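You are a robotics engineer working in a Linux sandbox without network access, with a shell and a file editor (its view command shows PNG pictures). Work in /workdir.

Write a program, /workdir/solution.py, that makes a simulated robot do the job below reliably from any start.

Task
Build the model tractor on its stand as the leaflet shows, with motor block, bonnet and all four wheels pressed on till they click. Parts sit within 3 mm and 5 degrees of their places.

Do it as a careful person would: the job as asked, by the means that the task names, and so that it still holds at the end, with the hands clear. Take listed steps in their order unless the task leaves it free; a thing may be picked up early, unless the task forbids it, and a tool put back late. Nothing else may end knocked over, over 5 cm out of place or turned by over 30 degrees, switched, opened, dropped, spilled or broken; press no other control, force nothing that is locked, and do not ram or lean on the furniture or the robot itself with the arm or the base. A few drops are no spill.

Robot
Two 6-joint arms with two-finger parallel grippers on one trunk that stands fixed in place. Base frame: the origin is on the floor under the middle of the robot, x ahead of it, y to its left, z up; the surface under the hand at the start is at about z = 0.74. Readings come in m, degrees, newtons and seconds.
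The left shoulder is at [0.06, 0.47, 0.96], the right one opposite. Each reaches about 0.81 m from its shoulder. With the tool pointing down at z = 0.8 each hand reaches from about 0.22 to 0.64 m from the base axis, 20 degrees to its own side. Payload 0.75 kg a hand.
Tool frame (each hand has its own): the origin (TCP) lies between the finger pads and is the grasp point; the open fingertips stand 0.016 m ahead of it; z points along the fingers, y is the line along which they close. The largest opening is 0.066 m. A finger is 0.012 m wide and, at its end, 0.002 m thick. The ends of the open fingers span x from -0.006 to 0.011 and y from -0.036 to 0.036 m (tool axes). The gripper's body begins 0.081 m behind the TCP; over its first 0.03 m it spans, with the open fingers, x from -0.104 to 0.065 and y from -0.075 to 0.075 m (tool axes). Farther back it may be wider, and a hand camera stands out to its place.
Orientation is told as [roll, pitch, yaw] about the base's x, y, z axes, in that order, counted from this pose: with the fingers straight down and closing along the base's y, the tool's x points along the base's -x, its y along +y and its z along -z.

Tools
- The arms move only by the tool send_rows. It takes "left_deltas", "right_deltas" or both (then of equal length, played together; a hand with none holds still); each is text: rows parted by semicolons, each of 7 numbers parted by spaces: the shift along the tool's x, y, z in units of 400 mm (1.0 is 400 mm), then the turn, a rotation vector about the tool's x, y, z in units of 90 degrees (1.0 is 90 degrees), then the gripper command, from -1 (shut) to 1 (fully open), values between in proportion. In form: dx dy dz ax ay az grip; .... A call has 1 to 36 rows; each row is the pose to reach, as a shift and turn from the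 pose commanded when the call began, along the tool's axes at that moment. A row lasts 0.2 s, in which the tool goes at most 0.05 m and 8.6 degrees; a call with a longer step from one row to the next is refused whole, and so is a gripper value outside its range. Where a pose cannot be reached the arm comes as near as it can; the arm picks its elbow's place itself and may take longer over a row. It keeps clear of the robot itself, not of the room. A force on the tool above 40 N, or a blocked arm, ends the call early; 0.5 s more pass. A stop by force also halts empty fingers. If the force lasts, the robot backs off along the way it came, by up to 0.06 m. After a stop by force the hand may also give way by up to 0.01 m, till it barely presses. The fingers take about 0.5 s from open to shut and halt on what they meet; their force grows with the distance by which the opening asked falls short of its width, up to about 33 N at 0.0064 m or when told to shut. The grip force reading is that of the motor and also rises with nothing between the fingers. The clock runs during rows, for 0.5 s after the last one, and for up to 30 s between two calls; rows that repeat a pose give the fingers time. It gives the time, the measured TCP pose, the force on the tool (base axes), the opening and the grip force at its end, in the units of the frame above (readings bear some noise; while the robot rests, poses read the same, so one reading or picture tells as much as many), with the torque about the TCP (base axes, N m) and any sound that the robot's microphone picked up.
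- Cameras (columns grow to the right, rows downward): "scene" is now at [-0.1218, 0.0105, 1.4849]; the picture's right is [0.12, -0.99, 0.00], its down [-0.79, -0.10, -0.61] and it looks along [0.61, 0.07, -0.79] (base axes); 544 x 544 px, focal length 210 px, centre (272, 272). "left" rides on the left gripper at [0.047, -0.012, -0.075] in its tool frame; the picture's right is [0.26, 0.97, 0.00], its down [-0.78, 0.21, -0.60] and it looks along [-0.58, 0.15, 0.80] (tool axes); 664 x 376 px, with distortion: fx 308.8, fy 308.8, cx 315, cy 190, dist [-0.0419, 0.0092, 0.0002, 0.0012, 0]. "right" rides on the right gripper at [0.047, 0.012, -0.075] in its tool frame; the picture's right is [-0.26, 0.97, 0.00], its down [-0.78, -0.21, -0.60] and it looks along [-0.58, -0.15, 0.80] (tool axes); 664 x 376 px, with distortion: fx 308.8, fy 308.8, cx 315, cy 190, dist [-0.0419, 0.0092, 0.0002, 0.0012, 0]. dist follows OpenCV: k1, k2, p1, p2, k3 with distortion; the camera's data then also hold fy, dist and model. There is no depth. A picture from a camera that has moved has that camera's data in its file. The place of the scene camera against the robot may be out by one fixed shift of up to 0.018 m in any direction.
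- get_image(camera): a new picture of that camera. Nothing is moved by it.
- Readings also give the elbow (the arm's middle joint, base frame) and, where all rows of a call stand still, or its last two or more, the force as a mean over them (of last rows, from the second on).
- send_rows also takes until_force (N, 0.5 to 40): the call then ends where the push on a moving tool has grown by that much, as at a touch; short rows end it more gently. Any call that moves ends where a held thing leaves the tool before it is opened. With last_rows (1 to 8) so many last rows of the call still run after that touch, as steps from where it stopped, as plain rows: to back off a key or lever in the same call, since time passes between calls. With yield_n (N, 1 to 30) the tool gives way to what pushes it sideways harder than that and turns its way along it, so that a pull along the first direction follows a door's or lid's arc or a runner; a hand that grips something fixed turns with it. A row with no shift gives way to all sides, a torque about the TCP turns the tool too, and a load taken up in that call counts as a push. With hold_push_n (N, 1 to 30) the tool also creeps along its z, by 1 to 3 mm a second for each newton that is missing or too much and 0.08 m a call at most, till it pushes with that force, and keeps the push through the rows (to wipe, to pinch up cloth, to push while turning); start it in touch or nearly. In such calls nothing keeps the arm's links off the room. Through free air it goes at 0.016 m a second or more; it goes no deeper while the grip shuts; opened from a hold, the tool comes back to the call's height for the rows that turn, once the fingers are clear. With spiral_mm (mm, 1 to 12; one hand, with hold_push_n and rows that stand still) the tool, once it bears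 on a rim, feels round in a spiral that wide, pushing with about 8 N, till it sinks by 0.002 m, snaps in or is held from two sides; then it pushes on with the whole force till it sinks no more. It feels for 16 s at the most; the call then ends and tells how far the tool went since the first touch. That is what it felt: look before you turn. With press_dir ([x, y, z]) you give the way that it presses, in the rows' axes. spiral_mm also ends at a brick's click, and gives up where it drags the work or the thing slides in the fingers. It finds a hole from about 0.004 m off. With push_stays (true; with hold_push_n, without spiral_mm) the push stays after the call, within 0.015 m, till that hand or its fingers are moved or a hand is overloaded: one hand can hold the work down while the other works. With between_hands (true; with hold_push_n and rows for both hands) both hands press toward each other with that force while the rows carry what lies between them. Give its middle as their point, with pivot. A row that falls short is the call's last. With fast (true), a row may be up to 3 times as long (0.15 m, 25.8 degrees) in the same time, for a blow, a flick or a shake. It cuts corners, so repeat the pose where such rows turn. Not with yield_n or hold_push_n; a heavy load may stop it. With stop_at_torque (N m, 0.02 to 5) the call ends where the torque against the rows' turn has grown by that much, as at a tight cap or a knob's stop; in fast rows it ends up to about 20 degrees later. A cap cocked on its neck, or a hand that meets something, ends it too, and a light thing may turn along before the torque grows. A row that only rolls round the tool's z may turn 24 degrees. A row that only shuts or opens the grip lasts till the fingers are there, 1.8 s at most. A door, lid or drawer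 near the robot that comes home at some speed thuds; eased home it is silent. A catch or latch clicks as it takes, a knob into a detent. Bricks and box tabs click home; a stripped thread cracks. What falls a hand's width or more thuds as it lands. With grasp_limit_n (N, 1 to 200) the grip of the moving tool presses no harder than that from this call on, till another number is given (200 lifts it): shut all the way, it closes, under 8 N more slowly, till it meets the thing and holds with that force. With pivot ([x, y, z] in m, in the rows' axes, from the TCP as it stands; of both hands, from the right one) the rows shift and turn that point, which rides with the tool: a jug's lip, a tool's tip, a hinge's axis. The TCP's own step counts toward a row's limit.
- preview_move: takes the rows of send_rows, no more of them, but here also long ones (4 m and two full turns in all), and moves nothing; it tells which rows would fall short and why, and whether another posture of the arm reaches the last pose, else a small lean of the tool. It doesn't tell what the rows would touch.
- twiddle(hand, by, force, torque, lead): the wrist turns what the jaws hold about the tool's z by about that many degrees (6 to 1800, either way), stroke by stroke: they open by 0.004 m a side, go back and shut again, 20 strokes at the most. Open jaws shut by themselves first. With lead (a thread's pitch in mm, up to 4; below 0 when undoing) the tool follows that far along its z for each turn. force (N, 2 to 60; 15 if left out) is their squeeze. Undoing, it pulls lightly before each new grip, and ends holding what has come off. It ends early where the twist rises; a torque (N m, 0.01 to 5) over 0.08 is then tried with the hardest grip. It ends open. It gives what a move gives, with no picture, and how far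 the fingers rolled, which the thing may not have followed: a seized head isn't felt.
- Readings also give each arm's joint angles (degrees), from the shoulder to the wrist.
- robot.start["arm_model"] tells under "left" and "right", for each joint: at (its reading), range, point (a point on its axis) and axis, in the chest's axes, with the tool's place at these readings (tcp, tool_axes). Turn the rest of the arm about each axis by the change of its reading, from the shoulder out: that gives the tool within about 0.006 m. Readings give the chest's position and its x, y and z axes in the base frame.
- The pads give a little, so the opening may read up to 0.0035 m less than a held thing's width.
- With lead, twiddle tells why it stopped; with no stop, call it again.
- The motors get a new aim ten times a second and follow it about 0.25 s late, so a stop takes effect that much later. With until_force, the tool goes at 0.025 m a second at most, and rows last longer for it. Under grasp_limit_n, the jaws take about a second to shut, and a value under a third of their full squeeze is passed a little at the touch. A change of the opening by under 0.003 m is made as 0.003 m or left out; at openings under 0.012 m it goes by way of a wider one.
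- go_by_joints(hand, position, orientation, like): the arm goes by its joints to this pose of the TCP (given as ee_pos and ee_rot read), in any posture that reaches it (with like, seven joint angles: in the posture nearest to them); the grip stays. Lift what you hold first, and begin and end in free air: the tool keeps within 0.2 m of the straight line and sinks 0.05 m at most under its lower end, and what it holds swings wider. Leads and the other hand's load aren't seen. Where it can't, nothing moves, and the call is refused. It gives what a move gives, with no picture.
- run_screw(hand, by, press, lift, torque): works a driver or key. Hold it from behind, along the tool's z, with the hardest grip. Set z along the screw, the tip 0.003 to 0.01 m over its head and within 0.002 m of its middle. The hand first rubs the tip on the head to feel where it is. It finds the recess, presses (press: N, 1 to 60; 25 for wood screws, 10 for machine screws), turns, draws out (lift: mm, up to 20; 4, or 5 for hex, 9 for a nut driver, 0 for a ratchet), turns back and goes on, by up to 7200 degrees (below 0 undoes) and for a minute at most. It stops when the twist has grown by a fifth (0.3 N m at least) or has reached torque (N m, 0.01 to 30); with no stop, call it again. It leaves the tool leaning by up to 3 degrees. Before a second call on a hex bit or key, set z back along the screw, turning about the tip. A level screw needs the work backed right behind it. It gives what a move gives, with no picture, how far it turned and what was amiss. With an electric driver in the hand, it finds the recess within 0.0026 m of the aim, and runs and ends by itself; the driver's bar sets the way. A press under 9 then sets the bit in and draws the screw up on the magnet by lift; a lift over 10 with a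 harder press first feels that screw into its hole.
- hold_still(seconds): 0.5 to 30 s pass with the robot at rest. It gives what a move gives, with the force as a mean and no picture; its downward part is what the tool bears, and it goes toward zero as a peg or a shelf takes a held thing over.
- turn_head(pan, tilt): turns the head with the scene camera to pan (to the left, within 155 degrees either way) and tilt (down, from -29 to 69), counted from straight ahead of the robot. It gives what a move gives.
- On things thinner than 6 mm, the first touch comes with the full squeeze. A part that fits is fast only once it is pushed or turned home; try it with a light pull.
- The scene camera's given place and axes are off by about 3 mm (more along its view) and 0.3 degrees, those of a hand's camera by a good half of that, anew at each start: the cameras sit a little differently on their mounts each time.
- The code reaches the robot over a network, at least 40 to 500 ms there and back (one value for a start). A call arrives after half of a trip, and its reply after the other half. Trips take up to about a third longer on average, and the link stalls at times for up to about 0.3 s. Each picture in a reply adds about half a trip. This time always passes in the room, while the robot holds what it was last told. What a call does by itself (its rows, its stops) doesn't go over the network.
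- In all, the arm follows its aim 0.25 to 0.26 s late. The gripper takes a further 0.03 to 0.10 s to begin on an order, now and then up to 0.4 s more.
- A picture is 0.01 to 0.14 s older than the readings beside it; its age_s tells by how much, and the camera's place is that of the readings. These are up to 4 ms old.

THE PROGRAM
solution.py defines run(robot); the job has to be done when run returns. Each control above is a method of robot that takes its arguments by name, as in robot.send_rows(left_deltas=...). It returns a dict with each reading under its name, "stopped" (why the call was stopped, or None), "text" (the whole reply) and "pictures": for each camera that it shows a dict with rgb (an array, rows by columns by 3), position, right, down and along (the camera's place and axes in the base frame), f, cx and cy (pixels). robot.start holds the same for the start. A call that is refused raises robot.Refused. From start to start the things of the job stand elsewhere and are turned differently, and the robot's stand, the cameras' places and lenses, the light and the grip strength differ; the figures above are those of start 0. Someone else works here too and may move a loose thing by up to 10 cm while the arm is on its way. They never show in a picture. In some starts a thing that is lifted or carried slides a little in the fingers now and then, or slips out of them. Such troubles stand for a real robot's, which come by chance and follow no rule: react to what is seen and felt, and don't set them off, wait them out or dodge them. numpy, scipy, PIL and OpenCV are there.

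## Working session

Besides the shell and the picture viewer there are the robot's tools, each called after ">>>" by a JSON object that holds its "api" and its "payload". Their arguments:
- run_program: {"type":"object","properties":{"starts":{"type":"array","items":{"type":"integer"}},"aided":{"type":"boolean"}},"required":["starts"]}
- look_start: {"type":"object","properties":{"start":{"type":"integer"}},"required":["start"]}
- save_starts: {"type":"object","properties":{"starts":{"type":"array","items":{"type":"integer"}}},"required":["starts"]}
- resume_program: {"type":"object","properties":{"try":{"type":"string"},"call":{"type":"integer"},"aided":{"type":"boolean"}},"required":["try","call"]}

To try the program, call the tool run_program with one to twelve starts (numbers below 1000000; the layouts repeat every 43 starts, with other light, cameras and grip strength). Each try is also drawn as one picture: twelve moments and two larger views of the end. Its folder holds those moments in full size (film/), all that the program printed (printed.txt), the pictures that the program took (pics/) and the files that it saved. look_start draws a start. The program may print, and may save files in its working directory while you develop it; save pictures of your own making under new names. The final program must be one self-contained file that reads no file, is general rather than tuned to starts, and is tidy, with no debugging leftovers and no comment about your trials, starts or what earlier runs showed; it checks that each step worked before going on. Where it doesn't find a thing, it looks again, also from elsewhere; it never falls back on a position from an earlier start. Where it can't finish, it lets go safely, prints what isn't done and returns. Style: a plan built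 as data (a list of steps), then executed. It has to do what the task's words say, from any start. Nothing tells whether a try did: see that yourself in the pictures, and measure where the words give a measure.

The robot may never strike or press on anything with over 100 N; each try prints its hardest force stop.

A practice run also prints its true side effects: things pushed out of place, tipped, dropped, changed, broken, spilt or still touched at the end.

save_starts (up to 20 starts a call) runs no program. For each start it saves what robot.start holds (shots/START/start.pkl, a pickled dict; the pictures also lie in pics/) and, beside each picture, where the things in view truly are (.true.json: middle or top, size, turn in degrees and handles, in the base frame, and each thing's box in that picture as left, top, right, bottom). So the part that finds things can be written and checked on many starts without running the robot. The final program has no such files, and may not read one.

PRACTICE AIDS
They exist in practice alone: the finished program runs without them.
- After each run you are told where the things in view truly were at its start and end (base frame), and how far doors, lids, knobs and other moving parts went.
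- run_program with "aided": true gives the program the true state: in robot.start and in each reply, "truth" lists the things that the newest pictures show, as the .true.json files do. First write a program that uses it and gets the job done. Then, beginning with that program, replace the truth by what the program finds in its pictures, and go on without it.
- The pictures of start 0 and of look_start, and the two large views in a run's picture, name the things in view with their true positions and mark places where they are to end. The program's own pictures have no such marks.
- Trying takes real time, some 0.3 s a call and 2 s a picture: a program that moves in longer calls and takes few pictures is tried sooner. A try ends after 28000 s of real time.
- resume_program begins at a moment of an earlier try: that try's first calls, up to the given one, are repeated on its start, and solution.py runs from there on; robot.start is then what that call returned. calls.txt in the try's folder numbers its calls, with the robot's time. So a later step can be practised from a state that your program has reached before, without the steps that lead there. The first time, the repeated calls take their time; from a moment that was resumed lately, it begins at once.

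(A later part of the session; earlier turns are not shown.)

```bash
cd /workdir; cat src/f_kit.py; cat src/c1_models.py
```

```text
# ---------------------------------------------------------------- the parts and how they can be held


FINGERTIP = np.array([3.0, 0, 16.4])
PAD = FINGERTIP - list(itertools.product((-3, 0, 3), [0], range(3, 13)))


@dataclass
class Grip:
    """Two faces of a part that the fingers can take, and how much is to be said against them.
    A grip that is not fit for building serves only to turn the part over. step: the degrees between its directions."""
    middle: tuple
    axis: np.ndarray
    width: float
    cost: float = 0.0
    builds: bool = True
    step: int = 15


@dataclass(eq=False)
class Grasp:
    """A grip from one direction: tool is the tool's pose in the part's axes."""
    tool: np.ndarray
    width: float
    cost: float
    builds: bool


@dataclass(eq=False)
class Kind:
    """turns: how many turns about its z leave the part looking the same. travel: how far it goes onto its pegs.
    contrast: how well its edges show against a board."""
    name: str
    model: Model
    grips: list
    turns: int = 1
    travel: float = 8.0
    clicks: bool = False
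    contrast: float = 1.0

    @cached_property
    def likenesses(self):
        return np.array([turn(Z, 360 * count / self.turns) for count in range(self.turns)])

    @cached_property
    def grasps(self):
        grasps, shell = [], self.model.shell
        directions = [(grip, degrees) for grip in self.grips for degrees in range(0, 360, grip.step)]
        for (grip, degrees), side, (depth, shallow) in itertools.product(directions, SIDES, ((5.0, 0), (0.0, 5), (-5.0, 15))):
            middle, axis, width = grip.middle, grip.axis, grip.width
            along = apply(turn(axis, degrees), X if axis is Z else Z)
            tool = pose(np.array([np.cross(side * axis, along), side * axis, along]).T, middle) @ shift(*Z * depth - FINGERTIP)
            if max(self.model.distance(apply(tool, PAD + Y * pad * width / 2)).min() for pad in SIDES) > 2.3:
                continue
            body, closed, opened = apply(inverse(tool), shell), hand_model(width), hand_model(min(WIDEST, width + 8))
            if all(closed.distance(body + X * aside).min() > -1.2 for aside in (2, -2)) and all(
                    opened.distance(body + Z * back).min() > 1.5 for back in (10, 22)):
                grasps.append(Grasp(tool, width, grip.cost + shallow, grip.builds))
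        return grasps

    @cached_property
    def tools(self):
        return np.array([grasp.tool for grasp in self.grasps])

    @lru_cache(maxsize=None)
    def clearances(self, up):
        """For each likeness and grasp, how far the hand stays above the table when the part lies this way up."""
        ups = np.einsum('i,lij,gjk->lgk', up, self.likenesses[:, :3, :3], self.tools[:, :3])
        lowest = [(ups[:, index, :3] @ hand_model(min(WIDEST, grasp.width + 8)).extremes.T).min(1)
                  for index, grasp in enumerate(self.grasps)]
        return np.where(ups[..., 2] < -0.3, np.transpose(lowest) + ups[..., 3] - (self.model.extremes @ up).min(), -np.inf)

    @cached_property
    def sockets(self):
        return [middle for solid, middle in zip(self.model.solids, self.model.middles) if middle[2] < 0 and solid.colour == 'black']

    @cached_property
    def centre_of_mass(self):
        axes = [np.linspace(low, high, 25) for low, high in zip(self.model.extremes.min(0), self.model.extremes.max(0))]
        grid = np.array(np.meshgrid(*axes)).reshape(3, -1).T
        return grid[self.model.distance(grid) < 0].mean(0)

    @cached_property
    def rests(self):
        """The turns in which the part can lie on a table, each with the angle by which it may be tipped."""
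        ways = unit(np.array([[np.cos(t), np.sin(t)] for t in np.radians(np.arange(0, 360, 5))]))
        rests = []
        for down in np.vstack([np.eye(3), -np.eye(3), self.model.hull.equations[:, :3]]):
            lying = swing(down, -Z)
            points = apply(lying, self.model.extremes - self.centre_of_mass)
            rise = points[:, 2] - points[:, 2].min()
            margin = (points[rise < 0.4, :2] @ ways.T).max(0).min()
            rests.append((lying, np.degrees(np.arctan2(margin, -points[:, 2].min()))))
        distinct = []
        for lying, tipping in sorted(rests, key=lambda rest: -rest[1] - 3 * (abs(rest[0][2, :3]).max() > 0.9999)):
            if tipping > 4.5 and all(angle(lying[2, :3], (known @ like)[2, :3]) > 25
                                   for known, _ in distinct for like in self.likenesses):
                distinct.append((lying, tipping))
        return distinct

    @cached_property
    def flips(self):
        """The turns about its middle after which the part fills much the same space and may be mistaken for itself."""
        body = self.model.shell[::5]
        turns = [shift(*self.centre_of_mass) @ pose(turned) @ shift(*-self.centre_of_mass)
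                 for turned in Rotation.create_group('O').as_matrix()]
        return self.unlike([flip for flip in turns if np.mean(self.model.distance(apply(flip, body)) > 3) < 0.25], 10)

    def alike(self, where, others, degrees):
        """Whether the part at this pose is turned much as at another one, or at one of several."""
        traces = np.einsum('aij,bij->ab', (where @ self.likenesses)[:, :3, :3], np.reshape(others, (-1, 4, 4))[:, :3, :3])
        return traces.max(initial=-1) >= 1 + 2 * np.cos(np.radians(degrees))

    def unlike(self, poses, degrees):
        """Leaves out each pose that is turned like an earlier one."""
        kept = []
        for where in poses:
            if not self.alike(where, kept, degrees):
                kept.append(where)
        return kept

    def standing(self, turned, x, y, floor):
        """The pose with that turn in which the part's middle is over x, y and it touches the floor."""
        middle = apply(turned, self.model.middle)
        return shift(x - middle[0], y - middle[1], floor - apply(turned, self.model.extremes)[:, 2].min()) @ turned


ROUND = 24

CHASSIS = Kind('chassis', Model(chassis()), [Grip((-19, 0, 72), Y, 30), Grip((14, 0, 60), Y, 26)])
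MOTOR = Kind('motor block', Model(motor()), [Grip((2, 0, 15), Y, 27), Grip((0, 0, 14), X, 58, 15, False),
                                             Grip((0, 0, 15), Z, 30, 0, False)], clicks=True)
GRILLE = Kind('grille', Model(grille()), [Grip((-6.5, 0, 22), Y, 30), Grip((-4, 0, 12), Y, 30, 5), Grip((-3, 0, 27), Y, 30, 20),
                                          Grip((0, 0, 15), X, 16, 0, False), Grip((0, 0, 15), Z, 30, 0, False)], contrast=0.7)
DASH = Kind('dash', Model(dash()), [Grip((0, 0, 19), Y, 30), Grip((0, 0, 18), X, 20, 3)])
BONNET = Kind('bonnet', Model(bonnet()), [Grip((-5, 0, 7), Y, 33), Grip((0, 0, 7), Z, 14, 0, False)], clicks=True)
REAR_WHEEL = Kind('rear wheel', Model(rear_wheel()), [Grip((29, 0, 10.5), Z, 21)], ROUND, 16.5, True)
FRONT_WHEEL = Kind('front wheel', Model(front_wheel()), [Grip((0, 0, 6.5), Y, 48), Grip((14, 0, 6.5), Z, 13, 10)], ROUND, 9.6, True)
BALLAST = Kind('ballast', Model(ballast()), [Grip((0, 0, 11), Y, 34), Grip((4, 0, 11), Y, 34, 6), Grip((0, 0, 11), X, 18),
                                             Grip((0, 0, 9), Z, 18, 0, False)], 2)
SEAT = Kind('seat', Model(seat()), [Grip((-2, 0, 16), Y, 30), Grip((0, 0, 14), X, 27, 20)])
MUDGUARD = Kind('mudguard', Model(mudguard()), [Grip((0, -0.5, 10), X, 28, step=5), Grip((0, 16, 26), X, 56, 90),
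                                                Grip((0, 16, 30), Y, 18, 70)])
ROLL_BAR = Kind('roll bar', Model(roll_bar()), [Grip((0, 0, 58), Y, 49, 15), Grip((0, 0, 29), Y, 38, 5), Grip((0, 0, 6), Y, 38),
                                                Grip((0, 0, 6), X, 10)], 2)
STEERING_WHEEL = Kind('steering wheel', Model(steering_wheel()), [Grip((0, 0, 15), Y, 33)], ROUND)
AIR_CLEANER = Kind('air cleaner', Model(air_cleaner()), [Grip((0, 0, 17), Y, 16)], ROUND)
EXHAUST = Kind('exhaust', Model(exhaust()), [Grip((0, 0, 20), Y, 12)], ROUND)
WHEELS, PRESSED_AT_ONCE = (REAR_WHEEL, FRONT_WHEEL), (MOTOR, BONNET)
EASIEST_FIRST = [REAR_WHEEL, FRONT_WHEEL, BONNET, MUDGUARD, DASH, BALLAST, AIR_CLEANER, SEAT, MOTOR, ROLL_BAR, STEERING_WHEEL,
                 GRILLE, EXHAUST]


class Thing(Frame):
    """The chassis or one part. place: where on the chassis it has been fitted. caught: whether it has clicked.
    source: where it was picked up. shunned: the grasps with which it could not be fitted."""

    def __init__(self, belief, kind):
        super().__init__(belief, None, np.eye(4), spread(1, 1))
        self.kind, self.model, self.found, self.caught = kind, kind.model, False, False
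        self.place = self.source = self.taken_by = None
        self.held_gap, self.failures, self.shunned = 0.0, 0, []

    @property
    def middle(self):
        return apply(self.pose, self.model.middle)

    @property
    def on_edge(self):
        return self.kind in WHEELS and abs(self.pose[2, 2]) < 0.2

    @property
    def grasp(self):
        """How the hand holds the thing at present."""
        return replace(self.taken_by, tool=inverse(self.local))

    @property
    def level(self):
        """The base's axes at the thing's middle."""
        return shift(*self.middle)


# ---------------------------------------------------------------- the kit
# The tractor's axes: x to its front, y to its left, z up from the table under the middle of the stand.
# Each part has its origin on its socket face and goes on along its own -z.

SIDES = (1, -1)


def slab(x0, x1, half_width, z0, z1, colour, radius=0.0):
    return box(x0, x1, -half_width, half_width, z0, z1, colour, radius)


def socket(x, y, radius=2.7):
    return spot((x, y, 0), -Z, radius, 'black', 10)


def tube(points, radius, colour):
    return [rod(a, b, radius, colour) for a, b in zip(points, points[1:])]


def chassis():
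    solids = [slab(-105.0, 105.0, 62.0, 0, 8.0, 'blue', 0.4), slab(-9, 75.9, 12.9, 52.8, 66.0, 'frame', 1),
              slab(73, 96.5, 12.0, 48.6, 56.0, 'frame', 0.8), slab(-93.3, -8.7, 15.2, 52.1, 80.2, 'frame', 2.8),
              slab(-105.4, -93, 4.8, 56.0, 59.0, 'black', 0.5), slab(54.3, 62.3, 33.0, 44.0, 52.0, 'frame', 0.8),
              peg(5.0, 0, 66), peg(41.0, 0, 66, 4.0), peg(-54.6, 0, 80), peg(-66.6, 0, 80)]
    for x in (-61.0, 26.0):
        solids += [lathe((x, 0, 8), Z, [(0, 11.3), (4.8, 6.0)], 'steel', 20), rod((x, 0, 12), (x, 0, 53), 5.8, 'steel')]
    for side in SIDES:
        out = side * Y
        solids += [box(-75.0, -47.0, side * 13, side * 34.7, 74.3, 80.2, 'frame', 0.8),
                   box(-32.8, -8.4, side * 15, side * 32.5, 57.5, 59.9, 'black', 0.4),
                   lathe((-61, 0, 66), out, [(15, 10.7), (35.0, 8.0)], 'frame', 18),
                   lathe((-61, 0, 66), out, [(35, 6.0), (37.6, 6.0)], 'steel', 18),
                   lathe((58.3, 0, 48), out, [(32, 5.9), (35.0, 5.9)], 'steel', 18),
                   peg(-61, side * 38.0, 66, 3, 16.5, out), peg(58.3, side * 36.0, 48, 3, 9.6, out)]
        solids += [peg(x, side * y, z) for x, y, z in ((64.3, 7.1, 66), (87.7, 6.6, 56), (-20.0, 6.8, 80),
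                                                       (-86.3, 9.1, 80), (-69.1, 27.3, 80), (-53.0, 27.3, 80))]
    return solids


def motor():
    solids = [slab(-28.8, 28.8, 11.9, 0, 22.0, 'grey', 1.2), slab(-26.6, 26.6, 9.7, 20, 30.0, 'grey', 1.2),
              peg(15.0, 0, 30, 3.0), peg(-15.0, 0, 30, 2.0), socket(18, 0, 4.1), socket(-18, 0),
              rod((-20.8, 11.8, 19.1), (20.8, 11.8, 19.1), 2.1, 'copper'),
              rod((-23.7, 11.2, 7.0), (-8.0, 11.2, 7.0), 3.0, 'black'), rod((15.9, 11.3, 3.1), (15.9, 11.3, 12.4), 2.7, 'cream')]
    return solids + [rod((x, 11.8, 19), (x, 11.8, 25.2), 1.5, 'copper') for x in np.linspace(-19.3, 19.3, 4)]


def grille():
    solids = [slab(-7.7, 7.7, 15.0, 0, 30.0, 'cream', 1.2), slab(7.5, 8.6, 11.8, 3.2, 27.2, 'bars')]
    for side in SIDES:
        solids += [lathe((0, side * 18.2, 21.0), X, [(2.2, 0.7), (5.4, 3.3), (8.1, 3.6)], 'black'),
                   spot((8.1, side * 18.2, 21.0), X, 3.0, 'cream'), socket(0, side * 7.1)]
    return solids


COLUMN = shift(-4.9, 0, 30) @ turn(Y, -24.2) @ shift(z=6.1)


def dash():
    column = [lathe((0, 0, 0), Z, [(-8, 4.1), (0, 4.1)], 'black'), peg(0, 0, 0)]
    return [slab(-9.9, 9.9, 14.9, 0, 30.0, 'teal', 1.8), slab(-10.3, -9.9, 11.9, 17.2, 26.8, 'bars'),
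            lathe((4.6, -8.7, 30), Z, [(0, 2.0), (1.6, 2.0)], 'steel'), socket(0, 6.8), socket(0, -6.8),
            *(solid.at(COLUMN) for solid in column)]


def bonnet():
    def section(x, half_width, height, radius):
        shoulder = [(x, half_width - radius + radius * np.cos(t), height - radius + radius * np.sin(t))
                    for t in np.radians([0, 30, 60, 90])]
        half = [(x, half_width, 0)] + shoulder
        return half + [(x, -y, z) for x, y, z in half[::-1]]

    sections = [section(-40.5, 16.0, 14.0, 5.6), section(34.0, 16.0, 14.0, 5.6), section(37.3, 15.5, 13.2, 5.6),
                section(39.7, 14.2, 11.0, 4.5), section(40.5, 12.4, 8.0, 2.8)]
    stripes = [box(-36.0, 32.0, side * 15.9, side * 16.4, 3.0, 5.5, 'cream') for side in SIDES]
    return [Solid(np.array(sections, float), 'teal'), peg(-15.8, -4.8, 14), peg(18.7, 4.8, 14),
            socket(5.6, 0, 3.2), socket(-24.4, 0, 2.2), *stripes]


def wheel(radius, width, rim, bevel):
    tread = [(0, radius - bevel), (bevel, radius), (width - bevel, radius), (width, radius - bevel)]
    return [lathe((0, 0, 0), Z, tread, 'black', 36), spot((0, 0, 0), -Z, rim, 'cream', 28),
            spot((0, 0, width), Z, rim, 'cream', 28), spot((0, 0, -0.2), -Z, 3.1, 'black')]


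def rear_wheel():
    return wheel(41.8, 21.0, 27.0, 4.0)


def front_wheel():
    return wheel(23.9, 13.0, 15.5, 2.6)


def ballast():
    plates = [box(-8.9, 8.9, y - 2.3, y + 2.3, 1.2, 17.8, 'yellow', 0.6) for y in np.linspace(-14.7, 14.7, 6)]
    return plates + [slab(-8.2, 8.2, 16, 0, 16.2, 'yellow'), slab(-8.9, 8.9, 17, 0, 1.6, 'yellow', 0.4), socket(0, 6.6), socket(0, -6.6)]


def seat():
    back = slab(-2.5, 2.5, 13.8, 0, 17.0, 'brown', 1.9).at(shift(-12.3, 0, 18.0) @ turn(Y, -2.6))
    return [slab(-11.4, 11.4, 7.9, 0, 12.5, 'black', 0.8), slab(-13.1, 13.2, 15.0, 12.5, 18.6, 'brown', 2.5), back]


def mudguard():
    outer, inner = ([(r * np.sin(t), r * np.cos(t) - 13.8) for t in np.radians(np.linspace(-35.5, 35.5, 9))]
                    for r in (48.2, 46.6))
    roof = [prism([inner[i], outer[i], outer[i + 1], inner[i + 1]], 7.1, 24.6, 'teal') for i in range(8)]
    return [box(-13.9, 13.9, -7.1, 7.1, 0, 14.6, 'teal', 1), prism(inner + [(12.5, 0), (-12.5, 0)], 7.1, 8.9, 'teal'),
            lathe((0, 15.7, 34.4), Z, [(0, 1.9), (1.6, 1.9)], 'orange'), socket(8, 2.8), socket(-8, 2.8), *roof]


def roll_bar():
    half = [(16.1, 10), (16.1, 34.0), (21.6, 46.5), (21.6, 70.8), (19.8, 75.2), (15.4, 77.0)]
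    points = [(0, y, z) for y, z in half] + [(0, -y, z) for y, z in half[::-1]]
    return [slab(-5.0, 5.0, 19.1, 0, 10.8, 'black', 0.6), *tube(points, 2.8, 'black')]


def steering_wheel():
    rim = [(14.7 * np.cos(t), 14.7 * np.sin(t), 15.4) for t in np.linspace(0, 2 * np.pi, 19)]
    return [lathe((0, 0, 0), Z, [(0, 4.9), (11.7, 4.9)], 'black', 16), *tube(rim, 1.5, 'black')]


def air_cleaner():
    return [lathe((0, 0, 0), Z, [(0, 5.8), (15.2, 5.8)], 'red', 18), socket(0, 0),
            lathe((0, 0, 0), Z, [(15.1, 7.9), (20.4, 7.9), (21.4, 5.5), (22.0, 2)], 'red', 18)]


def exhaust():
    return [lathe((0, 0, 0), Z, [(0, 6.1), (27.4, 6.1), (30.9, 2.5)], 'pipe', 16),
            lathe((0, 0, 0), Z, [(30.9, 2.5), (47.6, 2.5)], 'pipe'), socket(0, 0)]


def fingers(gap):
    """Both fingers in the tool's axes."""
    tip, middle, root = ([(x0, inner, z), (x1, inner, z), (x1, outer, z), (x0, outer, z)] for z, x0, x1, inner, outer in
                         ((16.4, -2.0, 8.0, 0, 1.7), (-30, -18.5, 17.6, 4.5, 21.3), (-70, -33.0, 26.1, 8.3, 34.5)))
    finger = [Solid(np.array([tip, middle]), 'black'), Solid(np.array([middle, root]), 'black'),
              lathe((15.2, 6, -53.2), Y, [(0, 13.3), (18.9, 13.3)], 'black', 16)]
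    return [solid.at(np.diag([1, side, 1, 1]) @ shift(y=gap / 2)) for side in SIDES for solid in finger]


def hand(gap):
    """Fingers, rail, camera, motor housing and wrist."""
    return fingers(gap) + [slab(-36, 36, 78, -135, -70, 'black'), slab(25, 68, 28, -92, -60, 'black'),
                           slab(-108, -30, 35, -160, -81, 'black'), slab(-38, 38, 38, -240, -130, 'black')]
```

```bash
cd /workdir; cat src/d_vision.py; cat dev/sv7.py; cat dev/sv6.sh; cat dev/sv.py
```

```text
# ---------------------------------------------------------------- pictures

TABLE, BOARD = 740.0, 749.0


class Picture:
    """A camera picture with its lens, its colours measured against white, and where it was taken from."""

    def __init__(self, data):
        self.rgb = np.array(data['rgb'], np.float32)
        self.height, self.width = self.rgb.shape[:2]
        self.focal = data['f']
        self.matrix = np.array([[data['f'], 0, data['cx']], [0, data.get('fy', data['f']), data['cy']], [0, 0, 1.0]])
        self.lens = np.array(data.get('dist', np.zeros(5)), float)
        self.read_pose = squared_up([data['right'], data['down'], data['along']], np.array(data['position']) * 1000)
        self.pose = self.read_pose
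        self.white = np.full(3, 200.0, np.float32)
        self.blocked = np.full((self.height, self.width), np.inf, np.float32)

    def project(self, points):
        """Pixels of points given in the camera's axes."""
        flat = points[..., :2] / np.maximum(points[..., 2:], 1.0)
        x, y = flat[..., 0], flat[..., 1]
        k1, k2, p1, p2, k3 = self.lens
        r = np.minimum(x * x + y * y, 3.0)
        swell = 1 + r * (k1 + r * (k2 + r * k3))
        bent = np.stack([x * swell + 2 * p1 * x * y + p2 * (r + 2 * x * x),
                         y * swell + 2 * p2 * x * y + p1 * (r + 2 * y * y)], -1)
        return bent * self.matrix.diagonal()[:2] + self.matrix[:2, 2]

    def rays(self, pixels):
        flat = cv2.undistortPoints(np.asarray(pixels, float).reshape(-1, 1, 2), self.matrix, self.lens)[:, 0]
        return unit(np.c_[flat, np.ones(len(flat))])

    def shows(self, pixels, distance=1000.0, margin=3):
        """Which pixels lie in the picture and, at that distance, are not behind anything known."""
        u = np.clip(np.rint(pixels[..., 0]).astype(int), 0, self.width - 1)
        v = np.clip(np.rint(pixels[..., 1]).astype(int), 0, self.height - 1)
        inside = (u >= margin) & (u < self.width - margin) & (v >= margin) & (v < self.height - margin)
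        return inside & (self.blocked[v, u] > distance)

    def block(self, model, where):
        """Notes how far away a known thing is in each pixel that it covers."""
        in_camera = inverse(self.pose) @ where
        corners = self.project(apply(in_camera, model.corners))
        left, top = np.maximum(corners.min(0) - 8, 0).astype(int)
        right, bottom = np.minimum(corners.max(0) + 8, (self.width, self.height)).astype(int)
        if right > left + 2 and bottom > top + 2 and apply(in_camera, model.corners)[:, 2].max() > 0:
            grid = np.mgrid[top:bottom:2, left:right:2][::-1].transpose(1, 2, 0) + 0.5
            depth = model.cast(inverse(in_camera)[:3, 3], self.rays(grid) @ in_camera[:3, :3])[0].astype(np.float32)
            depth = depth.reshape(grid.shape[:2]).repeat(2, 0).repeat(2, 1)[:bottom - top, :right - left]
            patch = self.blocked[top:bottom, left:right]
            np.minimum(patch, cv2.erode(depth, np.ones((5, 5))), out=patch)

    def without(self, things):
        """A copy in which these things count as blocking the view."""
        picture = copy.copy(self)
        picture.blocked = self.blocked.copy()
        for thing in things:
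            picture.block(thing.model.without_plate, thing.pose)
        return picture

    @cached_property
    def relief(self):
        """How much brighter each pixel is than its surroundings, in the channel that is the last to be clipped."""
        blue = self.rgb[..., 2]
        around = cv2.medianBlur(blue[::4, ::4].clip(0, 255).astype(np.uint8), 25)
        return np.log((blue + 10) / (cv2.resize(around, blue.shape[::-1]).astype(np.float32) + 10)).clip(-0.3, 0.3)

    def pixels_of(self, points):
        return self.project(apply(inverse(self.pose), points))

    def ground(self, pixels, height=TABLE):
        """Where the rays through these pixels meet a level plane."""
        rays = self.rays(pixels) @ self.pose[:3, :3].T
        return self.pose[:3, 3] + rays * ((height - self.pose[2, 3]) / np.minimum(rays[:, 2:], -0.01))

    def grid(self, step):
        return np.mgrid[step // 2:self.height:step, step // 2:self.width:step][::-1].transpose(1, 2, 0)

    def sample(self, pixels):
        return cv2.remap(self.rgb, pixels.astype(np.float32), None, cv2.INTER_LINEAR, borderMode=cv2.BORDER_REPLICATE)

    def restore_red(self):
        """Where the red is clipped, gives warm colours the red that goes with their green and blue."""
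        red, green, blue = np.moveaxis(self.rgb / self.white, -1, 0)
        warmth = np.clip(0.6 * np.log((green + 0.05) / (blue + 0.05)), 0, 0.15)
        clipped = np.clip((self.rgb[..., 0] - 238) / 10, 0, 1)
        self.rgb[..., 0] += clipped * np.maximum(green * np.exp(warmth) - red, 0) * self.white[0]

    def tones(self, rgb):
        """Log brightness and two log colour ratios against white."""
        r, g, b = np.moveaxis(np.log((rgb + 6) / (self.white + 6) + 0.03), -1, 0)
        return np.stack([(r + g + b) / 3, r - g, g - b], -1)


def likeness(tones, colours, shade=0.0):
    """From 0 to 1: how well tones fit the colours with these indices, which may lie in some shade."""
    miss = tones - COLOUR_MEANS[colours]
    miss[..., 0] -= np.clip(miss[..., 0], -shade, 0)
    miss /= COLOUR_SPREADS[colours]
    return (1 + (miss * miss).sum(-1) / 8) ** -3


def colour_evidence(tones):
    """For each colour, the log odds against the table, the boards and the stand's plate."""
    fits = likeness(tones[..., None, :], np.arange(len(COLOURS))) * COLOUR_PEAKS
    plate = np.array(COLOUR_NAMES) == 'blue'
    ground = np.maximum(fits[..., -2:].max(-1, keepdims=True), fits[..., plate] * ~plate)
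    odds = np.log((fits + 0.02) / (ground + 0.02)).astype(np.float32)
    odds[..., CREAM] = odds[..., CREAM].clip(CREAM_FLOOR)
    return odds


@dataclass
class Edges:
    """Visible edge points of a model, in its own axes, with the colours on either side."""
    points: np.ndarray
    across: np.ndarray
    inner: np.ndarray
    outer: np.ndarray
    trust: np.ndarray
    source: tuple


def visible_edges(picture, model, in_camera, others=(), spacing=3.0):
    """others: (model, pose in the camera) of things that may hide the model or lie behind it."""
    eye = inverse(in_camera)[:3, 3]
    points, across, outline, edge, share = model.edges(eye, spacing / picture.focal)
    seen = apply(in_camera, points)
    keep = picture.shows(picture.project(seen), np.linalg.norm(seen, axis=1) - 1.5) & (seen[:, 2] > 25)
    points, across, outline, edge, share = (a[keep] for a in (points, across, outline, edge, share))
    owner = model.owner[edge]
    rays = points + across * 0.2 - eye
    distance = np.linalg.norm(rays, axis=1)
    rays = unit(rays)
    depth, hit, normal = model.cast(eye, rays, owner)
    inner, outer = model.colours[owner], np.where(hit < 0, -1, model.colours[hit])
    for other, other_in_camera in others:
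        relative = inverse(other_in_camera) @ in_camera
        other_depth, other_hit, _ = other.cast(apply(relative, eye), rays @ relative[:3, :3].T)
        outer = np.where(other_depth < depth, other.colours[other_hit], outer)
        depth = np.minimum(depth, other_depth)
    outer = np.where(outline, outer, inner)
    flush = np.einsum('eij,ej->ei', model.sides[edge], normal).max(1) > 0.9
    seam = outline & (outer == inner) & (depth < distance + 1.5) & flush
    keep = (depth > distance - 0.8 - model.radii[owner]) & ~seam
    trust = np.where(outer == inner, np.where(outline, 0.5, 0.35), 1.0)
    return Edges(points[keep], across[keep], inner[keep], outer[keep], trust[keep], (edge[keep], share[keep]))


def match_edges(picture, edges, in_camera, span):
    """Seeks each edge within span pixels across itself. Gives the offsets, their worth and their Jacobian."""
    seen = apply(in_camera, edges.points)
    pixels = picture.project(seen)
    nudged = [picture.project(seen + axis * 0.01) for axis in in_camera[:3, :3].T]
    moves = (np.stack(nudged, -1) - pixels[..., None]) / 0.01
    sight = unit(edges.points - inverse(in_camera)[:3, 3])
    along = unit(np.einsum('nij,nj->ni', moves, np.cross(sight, edges.across)))
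    normal = along[:, ::-1] * [1, -1]
    normal *= np.sign(np.einsum('ni,nij,nj->n', normal, moves, edges.across))[:, None]
    steps = np.arange(-span - 3, span + 4)
    line = pixels[:, None] + normal[:, None] * steps[:, None]
    rgb = sum(picture.sample(line + along[:, None] * side) for side in (-1.2, 0, 1.2)) / 3
    slope = np.linalg.norm(rgb[:, 2:] - rgb[:, :-2], axis=2)[:, 1:-1]
    before, here, after = slope[:, :-2], slope[:, 1:-1], slope[:, 2:]
    fine = 0.5 * (before - after) / np.minimum(before - 2 * here + after, -1e-6)
    offsets = steps[3:-3] + np.clip(fine, -0.5, 0.5)
    contrast = here / (rgb[:, 3:-3].mean(2) + 40)
    worth = contrast ** 2 / (contrast ** 2 + 0.15 ** 2) * ((here >= before) & (here > after))
    tones = picture.tones(rgb)
    inside = likeness(tones, edges.inner[:, None], 0.7)
    outside = np.where(edges.outer[:, None] < 0, 1 - 0.8 * likeness(tones, edges.inner[:, None]),
                       likeness(tones, edges.outer[:, None], 0.7))
    worth *= (0.1 + 0.9 * np.sqrt(inside[:, 1:-5])) * (0.1 + 0.9 * np.sqrt(outside[:, 5:-1]))
    worth *= picture.shows(line[:, 3:-3], np.linalg.norm(seen, axis=1)[:, None] - 1.5)
    best = (worth * np.exp(-(offsets / span) ** 2)).argmax(1)
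    rows = np.arange(len(best))
    gradient = np.einsum('ni,nij->nj', normal, moves)
    return offsets[rows, best], worth[rows, best], np.c_[gradient, np.cross(edges.points, gradient)]


@dataclass
class Fit:
    """A model's pose in the camera, how firmly the edges hold it, and the share of them that was found."""
    in_camera: np.ndarray
    information: np.ndarray
    support: float
    edges: int


def fit_edges(picture, model, expected, covariance, spans, start=None, others=(), more_pictures=()):
    """Draws the model onto the picture's edges, held toward the expected pose by the covariance."""
    fit = Fit(expected if start is None else start, np.zeros((6, 6)), 0.0, 0)
    prior = np.linalg.inv(covariance)
    for span in spans:
        matches = []
        for view in (picture, *more_pictures):
            in_view = inverse(view.pose) @ picture.pose @ fit.in_camera
            edges = visible_edges(view, model, in_view, others)
            if len(edges.points) >= 8:
                matches.append((*match_edges(view, edges, in_view, span), edges.trust))
        if not matches:
            return Fit(fit.in_camera, np.zeros((6, 6)), 0.0, 0)
        offsets, worth, jacobian, trust = map(np.concatenate, zip(*matches))
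        worth = worth * trust
        pull = prior @ untwist(inverse(fit.in_camera) @ expected)
        step = np.zeros(6)
        for pass_number in range(1, 6):
            weights = worth / (1 + ((offsets - jacobian @ step) / max(0.8, span / pass_number)) ** 2) ** 2
            weights *= 2 / np.sqrt(1 + weights.sum() / 4)
            information = (jacobian.T * weights) @ jacobian
            step = np.linalg.solve(information + prior + spread(0.1, 60), (jacobian.T * weights) @ offsets + pull)
        found = worth * np.exp(-(offsets - jacobian @ step) ** 2 / 1.5)
        fit = Fit(fit.in_camera @ twist(step), information, found.sum() / trust.sum(), len(worth))
    return fit


# ---------------------------------------------------------------- searching a picture


def edge_field(image, scale):
    """Edge strength from 0 to 1 as a vector at twice the edge's angle."""
    across, down = (cv2.Sobel(image, cv2.CV_32F, dx, 1 - dx, scale=0.25) for dx in (1, 0))
    strength = (across * across + down * down).sum(2) + scale ** 2
    return np.dstack([(across * across - down * down).sum(2), 2 * (across * down).sum(2)]) / strength[..., None]


class Window:
    """The picture round one line of sight, as evidence for each colour and for edges."""

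    def __init__(self, picture, centre, half_width, cell):
        self.axes, self.cell = swing(Z, unit(centre)), float(cell)
        self.half, self.pitch = int(half_width / cell), cell / np.linalg.norm(centre)
        steps = np.arange(-self.half, self.half + 1) * self.pitch
        self.rays = apply(self.axes, unit(np.dstack([*np.meshgrid(steps, steps), np.ones((len(steps),) * 2)])))
        pixels = picture.project(self.rays * 1000)
        blurred = cv2.GaussianBlur(picture.rgb, (0, 0), max(0.5, 0.45 * self.pitch * picture.focal))
        rgb = cv2.remap(blurred, pixels.astype(np.float32), None, cv2.INTER_LINEAR)
        shown = cv2.erode(picture.shows(pixels, np.linalg.norm(centre) + 150).astype(np.float32), None)[..., None]
        self.evidence = colour_evidence(picture.tones(rgb)) * shown
        self.edges = cv2.GaussianBlur(edge_field(np.log(rgb + 40), 0.15) * shown, (0, 0), 0.7)
        self.relief = cv2.remap(picture.relief, pixels.astype(np.float32), None, cv2.INTER_LINEAR) * shown[..., 0]
        self.up = picture.pose[2, :3]

    def match(self, model, in_camera, slide=True):
        """The best score for the model, slid across the window if asked, and its pose there."""
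        middle = apply(in_camera, model.middle)
        reach = min(self.half, int(model.reach / np.linalg.norm(middle) / self.pitch) + 3) if slide else self.half
        if slide:
            in_camera = swing(unit(middle), self.axes[:3, 2]) @ in_camera
        rays = self.rays[self.half - reach:self.half + reach + 1, self.half - reach:self.half + reach + 1]
        _, hit, normal = model.cast(inverse(in_camera)[:3, 3], rays.reshape(-1, 3) @ in_camera[:3, :3])
        colour = np.where(hit < 0, -1, model.colours[hit]).reshape(rays.shape[:2])
        used = np.unique(model.colours)
        layers = (colour[..., None] == used).astype(np.float32)
        drawing = np.dstack([layers, 0.25 * normal.reshape(rays.shape) * (colour[..., None] >= 0)]).astype(np.float32)
        template = np.dstack([layers * self.cell ** 2, edge_field(drawing, 0.4) * self.cell * 12])
        image = np.dstack([self.evidence[..., used], self.edges])
        if model.main_colour == CREAM:
            shading = (colour == CREAM) * (normal @ (self.up @ in_camera[:3, :3]) - 0.35).reshape(colour.shape)
            template = np.dstack([template, (shading * self.cell ** 2 * SHADE_W).astype(np.float32)])
            image = np.dstack([image, self.relief])
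        scores = sum(cv2.matchTemplate(image[..., i], template[..., i], cv2.TM_CCORR) for i in range(image.shape[2]))
        row, column = np.unravel_index(scores.argmax(), scores.shape)
        return scores.max(), swing(self.axes[:3, 2], self.rays[row + reach, column + reach]) @ in_camera
exec(open('/workdir/dev/sv.py').read())
def cands(pictures, kind, front, count, h, rw, c0):
    colour, corners, seen = np.zeros((3, *CELLS.shape[:2]), np.float32)
    for picture in pictures:
        pixels, shown = from_above(picture, BOARD + h)
        shown &= CELLS[..., 0] > front
        colour[shown] += colour_evidence(picture.tones(picture.sample(pixels)[shown]))[:, kind.model.main_colour].clip(0)
        if rw: colour += rw*(cv2.remap(picture.relief,pixels,None,cv2.INTER_LINEAR)-.1).clip(0)*shown
        if not hasattr(picture,'cs'): picture.cs=corner_strength(picture)
        corners += np.sqrt(cv2.remap(picture.cs, pixels, None, cv2.INTER_LINEAR).clip(0)) * shown
        seen += shown
    colour, corners = (blurred(tally / (seen + 0.3), 2.5) for tally in (colour, corners))
    colour, corners = ((tally - blurred(tally, 12)).clip(0) for tally in (colour, corners))
    strength = corners * (colour + c0) * np.interp(CELLS[..., 0], front + np.array([370, 440]), (1, 0))
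    peaks = np.argwhere((strength == cv2.dilate(strength, np.ones((15, 15)))) & (strength > 1e-4))
    return [np.r_[CELLS[tuple(peak)], BOARD + 8] for peak in sorted(peaks, key=lambda peak: -strength[tuple(peak)])[:count]]
V=[(GRILLE,8,0,.05),(GRILLE,8,10,.05),(GRILLE,20,10,.05),(GRILLE,26,10,.05),(GRILLE,26,25,.05),(EXHAUST,8,0,.05),(EXHAUST,15,0,.05),(EXHAUST,22,0,.05),(EXHAUST,15,0,.5)]
out=[]
for run in RUNS[int(ARGS[0])::2]:
    P,truth,front,floor=cached(run); row=[]
    for k,*v in V:
        c=cands(P,k,front,30,*v); row.append(([i for i,x in enumerate(c) if k in truth and np.linalg.norm((x-truth[k][0]['c'])[:2])<22]+[99])[0])
    out.append(row)
pickle.dump(out,open(f'/tmp/sv7_{ARGS[0]}','wb'))
export OMP_NUM_THREADS=1 OPENBLAS_NUM_THREADS=1
k=$1; shift
python3 dev/sv6.py "$k" 0 2 "$@" > /tmp/o0 2>&1 & python3 dev/sv6.py "$k" 1 2 "$@" > /tmp/o1 2>&1; wait; sort /tmp/o0 /tmp/o1
# survey dataset helpers
exec(open('/workdir/dev/wr.py').read())
def survey_set(run):
    L=pics(run); n=None
    for l in open(rundir(run)+'/dev.txt'):
        if '< survey' in l: n=int(l.split('#')[1].split()[0]); break
    ps=[p for p in L if p['call']<=n]; ov=ps[-14:]
    ch=[p for p in ps if any(f[0]=='chassis' for f in p['fits'])][-1]; chassis=ch['pose2']@[f for f in ch['fits'] if f[0]=='chassis'][-1][1]
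    truth={}
    for p in ps:
        for t in p['truth'] or []:
            k=NAMES.get(t['name']); c=np.array(t['centre'])*1000
            if k and k is not CHASSIS and not any(np.linalg.norm(c-x['c'])<25 for x in truth.setdefault(k,[])): truth[k].append(dict(t,c=c))
    P=[]
    for p in ov:
        q=mk(p); q.block(CHASSIS.model.without_plate,chassis); q.block(hand_model(round(p['other'][1])),p['other'][0]); q.call=p['call']; P.append(q)
    g=Ground()
    for q in P: g.add(q)
    return P,truth,g,chassis
RUNS=sorted(os.path.basename(d) for d in glob.glob(D+'runs/01[567]_start*') if os.path.exists(d+'/log.pkl'))
def restore(run,call):
    class U(pickle.Unpickler):
        def persistent_load(s,k): return None if k=='robot' else globals()[k]
        def find_class(s,m,n): return globals()[n] if n in globals() and not m.startswith(('numpy','scipy','builtins','copyreg','functools')) else super().find_class(m,n)
    return U(open(D+f'runs/{run}/ck_{call}.pkl','rb')).load()
def blocked_set(run,skip=('grille','exhaust')):
    P,truth,g,ch=survey_set(run)
    b=restore(run,min(int(f.split('ck_')[1][:-4]) for f in glob.glob(D+f'runs/{run}/ck_*')))
    for part in b.parts:
        if part.found and part.kind.name not in skip:
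            for q in P: q.block(part.kind.model,part.pose)
    return P,truth,g,b
def mosaic(P,h=BOARD+8):
    acc=np.zeros((*CELLS.shape[:2],3),np.float32); n=np.zeros(CELLS.shape[:2],np.float32)
    for q in P:
        px,sh=from_above(q,h); acc+=q.sample(px)/q.white*170*sh[...,None]; n+=sh
    return (acc/(n[...,None]+1e-3)).clip(0,255).astype(np.uint8)
def cached(run):
    ds,truth,front,floor,boards=pickle.load(open(f'/tmp/sv_{run}.pkl','rb')); P=[]
    for d in ds:
        q=Picture.__new__(Picture); q.__dict__.update(d); q.rgb=q.rgb.astype(np.float32); q.blocked=q.blocked.astype(np.float32); P.append(q)
    return P,{KINDS[k]:v for k,v in truth.items()},front,floor
def true_pose(kind,t): return kind.standing(turn(Z,t['yaw']-90),*t['c'][:2],t['c'][2]-kind.model.middle[2])
```

```bash
cd /workdir; cat dev/wr.py dev/wd.py dev/sv6.py dev/sv2.py; cat dev/hooks2.py dev/x8.py
```

```text
# helpers: inspections of a run, with their pictures
import sys,re; ARGS=sys.argv[1:]; sys.argv=['x']
exec(open('/workdir/dev/ov.py').read().split("if __name__")[0])
exec('NAMES='+open('/workdir/dev/hooks2.py').read().split('\n')[0].split('=',1)[1])
def inspections(run):
    L=pics(run); out=[]; first=None
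    for l in open(rundir(run)+'/dev.txt'):
        m=re.match(r' *(\d+) #(\d+) +(.*)',l)
        if not m: continue
        n,t=int(m.group(2)),m.group(3)
        if t.startswith('ways'): first=n
        if t.startswith('< inspect True'):
            kind=KINDS[t[15:].split('@')[0]]; ps=[p for p in L if p['call']<=first][-2:]; more=[p for p in L if first<p['call']<=n]
            last=(more or ps)[-1]; fit=[f for f in last['fits'] if f[0]==kind.name]
            if not fit: continue
            where=last['pose2']@fit[0][1]; mid=apply(where,kind.model.middle)
            tr=[t for p in ps+more for t in p['truth'] or [] if NAMES.get(t['name']) is kind]
            if not tr: continue
            tr=min(tr,key=lambda t:np.linalg.norm(np.array(t['centre'])*1000-mid))
            out.append(dict(run=run,call=n,kind=kind,ps=ps,more=more,where=where,truth=tr))
    return out
exec(open('/workdir/dev/wr.py').read())
out=[]; runs=sorted(os.path.basename(d) for d in glob.glob(D+'runs/01[56]_start*'))[int(ARGS[0])::2]
for run in runs:
    count={}
    for i in inspections(run):
        k=i['kind']; count[k]=count.get(k,0)+1
        if count[k]>(2 if k in WHEELS else 4) and not (run=='015_start0' and k is REAR_WHEEL): continue
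        if k.name in('roll bar','steering wheel','exhaust','air cleaner'): continue
        for which in ('ps','more'):
            if len(i[which])<2: continue
            P=[mk(p) for p in i[which][-2:]]; s=Search(P,k,apply(i['where'],k.model.middle))
            if len(s.pictures)<2: continue
            ways=[]
            for flip in [np.eye(4)]+list(k.flips):
                w=s.polished(i['where']@flip); model=k.model
                if any(k.alike(w.pose,x['pose'],30) for x in ways): continue
                slack=adjoint(shift(*model.middle))@spread(1,1)@adjoint(shift(*model.middle)).T; per=[]
                for pic in s.pictures:
                    f=fit_edges(pic,model,inverse(pic.pose)@w.pose,slack,(3,2))
                    W=Window(pic,apply(f.in_camera,model.middle),model.reach+5,max(.8,model.reach/30)); full=W.match(model,f.in_camera,slide=False)[0]
                    W.edges*=0; col=W.match(model,f.in_camera,slide=False)[0]
                    per.append(dict(inc=f.in_camera,support=f.support,edges=f.edges,col=col,edge=full-col,sock=socket_evidence(pic,k,pic.pose@f.in_camera),pic=[p['call'] for p,q in zip(i[which][-2:],P) if q is pic][0]))
                ways.append(dict(pose=w.pose,score=w.score,per=per))
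            out.append(dict(run=run,call=i['call'],which=which,kind=k.name,where=i['where'],truth=i['truth'],ways=ways))
    pickle.dump(out,open(f'/tmp/wd{ARGS[0]}.pkl','wb'))
print('done')
# sv6.py kind part nparts count 'settings' [run-prefixes]
exec(open('/workdir/dev/sv.py').read())
kind=KINDS[ARGS[0]]; exec(ARGS[4]); res=[]
runs=[r for r in RUNS if re.match(ARGS[5] if len(ARGS)>5 else '017|01[56]_start[578]$',r)]
for run in runs[int(ARGS[1])::int(ARGS[2])]:
    P,truth,front,floor=cached(run)
    if kind not in truth: continue
    t=truth[kind][0]; rows=[]
    for i,c in enumerate(candidates(P,kind,front,20)):
        near=np.linalg.norm((c-t['c'])[:2])<25
        if i>=int(ARGS[3]) and not near: continue
        s=Search(P,kind,c)
        if not s.pictures: continue
        r=s.refined(s.guesses(2)); e=np.linalg.norm(apply(r.pose,kind.model.middle)-t['c'])
        rows.append(dict(run=run,i=i,near=near,e=e,score=r.score,sup=r.support,pose=r.pose,c=c))
    good=[r for r in rows if r['e']<15]; bad=sorted((r for r in rows if r['e']>=30),key=lambda r:-r['score'])
    f=lambda r:'#%d %.0f/%.2f%s'%(r['i'],r['score'],r['sup'],'U' if r['pose'][2,2]>.85 else '')
    print(run[1:3],run[9:],'t',t.get('tilt'),'GOOD',*map(f,good),'' if good else ['%s e%.0f'%(f(r),r['e']) for r in rows if r['near']],'| bad',*map(f,bad[:3])); res+=rows
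pickle.dump(res,open(f'/tmp/sv6_{ARGS[0]}_{ARGS[1]}.pkl','wb'))
exec(open('/workdir/dev/wr.py').read())
from collections import defaultdict
pre=ARGS[0]; S=defaultdict(list); I=defaultdict(list)
for d in sorted(glob.glob(D+f'runs/{pre}*_start*')):
    run=os.path.basename(d)
    if not os.path.exists(d+'/log.pkl'): continue
    L=loadlog(run)['pics']; first=True; ways=None
    for l in open(d+'/dev.txt'):
        m=re.match(r' *(\d+) #(\d+) +(.*)',l)
        if not m: continue
        n,t=int(m.group(2)),m.group(3)
        if t.startswith('< survey'): first=False
        m=re.match(r'< sightings ([a-z ]+) \[(.*?)\] (-?\d+)/([\d.]+)',t)
        tr=lambda k,ps:[np.array(x['centre'])*1000 for p in ps for x in p['truth'] or [] if NAMES.get(x['name']) is KINDS[k]]
        if m and first:
            k=m.group(1); c=np.array(m.group(2).split(),float); e=min([np.linalg.norm((c-x)[:2]) for x in tr(k,[p for p in L if p['call']<=n])]+[999])
            S[k].append((e,int(m.group(3)),float(m.group(4)),run[9:],float(t.split('cpu')[1])))
        if t.startswith('ways'): ways=t.split()[1].split('/')
        m=re.match(r'< inspect (True|False) ([a-z ]+)@\[(.*?)\]',t)
        if m and ways:
            k=m.group(2); c=np.array(m.group(3).split(),float); e=min([np.linalg.norm((c-x)[:2]) for x in tr(k,[p for p in L if n-8<=p['call']<=n])]+[999])
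            I[k,e<15].append((int(ways[0]),float(ways[1]),m.group(1)[0],run[1:3]+run[9:],n)); ways=None
for k,v in S.items(): print(k,len(v),'cpu %.0f'%np.mean([x[4] for x in v]),'good',np.percentile([x[1] for x in v if x[0]<25],[0,50]),'%.2f'%min(x[2] for x in v if x[0]<25),'BAD',[(x[3],x[1],x[2]) for x in v if x[0]>=25])
for k in KINDS:
    if I[k,True]: print(k,len(I[k,True]),'median',np.median([x[0] for x in I[k,True]]),'low',sorted(I[k,True])[:3],'| FALSE',sorted(I[k,False])[::-1][:4])
NAMES={'grey motor block':MOTOR,'radiator grille':GRILLE,'dash and fuel tank':DASH,'teal bonnet':BONNET,'rear tractor wheel':REAR_WHEEL,'front tractor wheel':FRONT_WHEEL,'front ballast':BALLAST,'brown tractor seat':SEAT,'mudguard':MUDGUARD,'roll bar':ROLL_BAR,'steering wheel':STEERING_WHEEL,'air cleaner':AIR_CLEANER,'exhaust stack':EXHAUST,'tractor chassis on its stand':CHASSIS}
def brief(x):
    if isinstance(x,Thing): return f'{x.kind.name}@{x.middle.round()} tilt{angle(x.pose[:3,2],Z):.0f} yaw{heading(x.pose):.0f}'
    if isinstance(x,Arm): return x.name
    if isinstance(x,Hold): return f'Hold({x.cost:.0f} {x.arm.name} w{x.grasp.width} tcp{x.tool[:3,3].round()} z{x.tool[:3,2].round(2)} x{x.tool[:3,0].round(1)} inpart z{(inverse(x.where)@x.tool)[:3,2].round(1)} y{(inverse(x.where)@x.tool)[:3,1].round(1)} p{(inverse(x.where)@x.tool)[:3,3].round()})' if x.arm else 'NOHOLD'
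    if isinstance(x,(bool,np.bool_,float,int,str)): return str(x)
    if isinstance(x,tuple): return ','.join(map(brief,x))
    return ''
def truth_near(robot,thing):
    ts=[t for t in robot.truth if NAMES.get(t['name']) is thing.kind]
    if not ts: return ''
    t=min(ts,key=lambda t:np.linalg.norm(np.array(t['centre'])*1000-thing.middle))
    return f"TRUE{(np.array(t['centre'])*1000-thing.middle).round()} tilt{t.get('tilt')} yaw{wrap(t.get('yaw',0)-90):.0f}"
def traced(cls,name):
    f=getattr(cls,name)
    def g(self,*a,**k):
        t=time.process_time()
        r=f(self,*a,**k)
        say('<',name,brief(r),*[brief(x)+(' '+truth_near(self.rig.robot,x) if name in('inspect','sits') else '') for x in a if isinstance(x,Thing)],'cpu%.1f'%(time.process_time()-t)); return r
    setattr(cls,name,g)
for n in('pick','put','inspect','survey','sits','refind_chassis'): traced(Builder,n)
for n in('pick','stop'): traced(Planner,n)
def offs(f):
    o=f.offset; return f'{o[:3,3].round(1)} r{np.degrees(log_rot(o)).round(1)}'
def traced_f(name):
    f=getattr(Fitting,name)
    def g(self,*a,**k):
        r=f(self,*a,**k); rep=LOG['last']
        say('   f.'+name,*a,*k,brief(r),offs(self),'F',np.round(rep[self.arm.name+'_ft_force']),'CLICK' if self.clicked else ''); return r
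    setattr(Fitting,name,g)
for n in('watch','witness','push','engage','slide_on','press_home'): traced_f(n)
_bp=Fitting.brace_poses
def brace_poses(self):
    for i,t in enumerate(_bp(self)):
        if i%5==0: say('   brace',apply(inverse(self.bench.chassis.pose)@t,FINGERTIP).round(),t[:3,2].round(2))
        yield t
Fitting.brace_poses=brace_poses
_route=Bench.route
def route(self,arm,goal):
    t=time.process_time(); p,s=_route(self,arm,goal); t=time.process_time()-t
    if s>1 or t>3: say('   route',arm.name,goal[:3,3].round(),'legs',None if p is None else len(p),'short',float(s),'cpu %.1f'%t)
    return p,s
Bench.route=route
_travel=Bench.travel
def travel(self,arm,goal):
    try: _travel(self,arm,goal)
    finally: LOG['marks'].append(('travel',ncall(),arm.name,(arm.pose-goal)[:3,3]))
Bench.travel=travel
_fco=Fitting.carry_out
def fco(self):
    say('  FITTING',self.part.kind.name,self.arm.name,'z',self.tool_at(0)[:3,2].round(2),'x',self.tool_at(0)[:3,0].round(1)); return _fco(self)
Fitting.carry_out=fco
_creep=Bench.creep
def creep(self,arm,goal):
    _creep(self,arm,goal); say('     creep',(apply(arm.pose,FINGERTIP)-apply(goal,FINGERTIP)).round(1),'%.1f'%apart(arm.pose,goal)[1])
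Bench.creep=creep
_measure=Bench.measure
def measure(self,arm,picture,thing,*a,**k):
    before=inverse(arm.camera.pose)@thing.pose
    r=_measure(self,arm,picture,thing,*a,**k)
    LOG['pics'][picture.number].setdefault('tried',[]).append((thing.kind.name,before,inverse(arm.camera.pose)@thing.pose,r,[(p.kind.name,p.place) for p in self.parts if p.place is not None] if thing is self.chassis else []))
    if not r: say('  NOT SEEN',arm.name,thing.kind.name)
    return r
Bench.measure=measure
_rwr=Search.right_way_round
def rwr(self,s):
    ways=_rwr(self,s); say('   ways',*['%.0f/%.2f'%(w.score,w.support) for w in ways[:4]]); return ways
Search.right_way_round=rwr
_grip=Rig.grip
def grip(self,arm,o): _grip(self,arm,o); say('     grip',o,'gap',arm.gap,LOG['last'][arm.name+'_finger_force'])
Rig.grip=grip
_sg=Builder.stand_goal
def sg(self): g=_sg(self); say('stand',self.chassis.pose[:3,3],heading(self.chassis.pose),'->',g[:3,3],'front',self.ground.front); return g
Builder.stand_goal=sg
def print(*a): say('TROUBLE' if ':' in a[0] else '',*a)
_sightings=Builder.sightings
def sightings(self,part,pictures,near=None):
    t=time.process_time(); r=_sightings(self,part,pictures,near)
    say('< sightings',part.kind.name,*['%s %.0f/%.2f'%(apply(x.pose,part.model.middle).round(),x.score,x.support) for x in r[:3]],'cpu%.1f'%(time.process_time()-t)); return r
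Builder.sightings=sightings
def quick_sightings(self,part,pictures,near=None):
    taken=[p.middle for p in self.parts if p.found and p is not part and p.place is None]
    pts=[np.array(t['centre'])*1000 for t in self.rig.robot.all_truth[::-1] if NAMES.get(t['name']) is part.kind]
    pts=[p for p in pts if all(np.linalg.norm(p-q)>25 for q in taken) and p[2]<797]
    if not pts or near is not None: return sightings(self,part,pictures,near)
    search=Search(pictures,part.kind,pts[0])
    return [search.refined(search.guesses(2))] if search.pictures else []
class TimeUp(Exception): pass
CAP=2600
_note=Rig.note
def note(self,reply):
    if reply.get('time_s',0)>CAP: raise TimeUp()
    return _note(self,reply)
Rig.note=note
def dev_run(robot,b=None,first=0,last=99,most=2):
    b=b or Builder(robot,[s.details[0] for s in PLAN if s.action is Builder.fit]); bad=[]
    try:
        for i,step in list(enumerate(PLAN))[first:last]:
            say('=====',i,step.name)
            if step.action is Builder.check_all and bad: break
            if not b.carry_out(step):
                bad.append(step.name); say('FAILED',step.name)
                if i<3 or len(bad)>=most: break
            checkpoint(b,str(i))
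        b.withdraw()
    except TimeUp: bad.append('TIME UP')
    say('END',bad); builtins.print('END',bad)
_fr=Bench.feel_round
def feel_round(self,arm,way,point):
    t=LOG['t']; p=apply(arm.pose,point); _fr(self,arm,way,point); say('   feel_round went',(apply(arm.pose,point)-p).round(1),'press',unit(arm.point_motion(point)[0]@arm.sag(way,point)).round(2),'dt %.0f'%(LOG['t']-t))
Bench.feel_round=feel_round
_ct=Rig.command_together
def ct(self,orders,*a):
    r=_ct(self,orders,*a); rep=LOG['last']
    say('   together',*[f"{apply(x.pose,FINGERTIP).round(1)} F{np.round(rep[x.name+'_ft_force'])}" for x in orders],'clicks',self.clicks); return r
Rig.command_together=ct
_bo=Squeeze.bearing_on
def bo(self,arm,wheel):
    t=time.process_time(); r=_bo(self,arm,wheel)
    say('   bearing',arm.name,wheel.place[:3,3],'%.0f'%r[0],None if r[1] is None else (r[1][:3,2].round(2),r[1][:3,0].round(1)),'cpu%.1f'%(time.process_time()-t)); return r
Squeeze.bearing_on=bo
ATTEMPTS=4
CAP=2900
run=guarded(dev_run)
```

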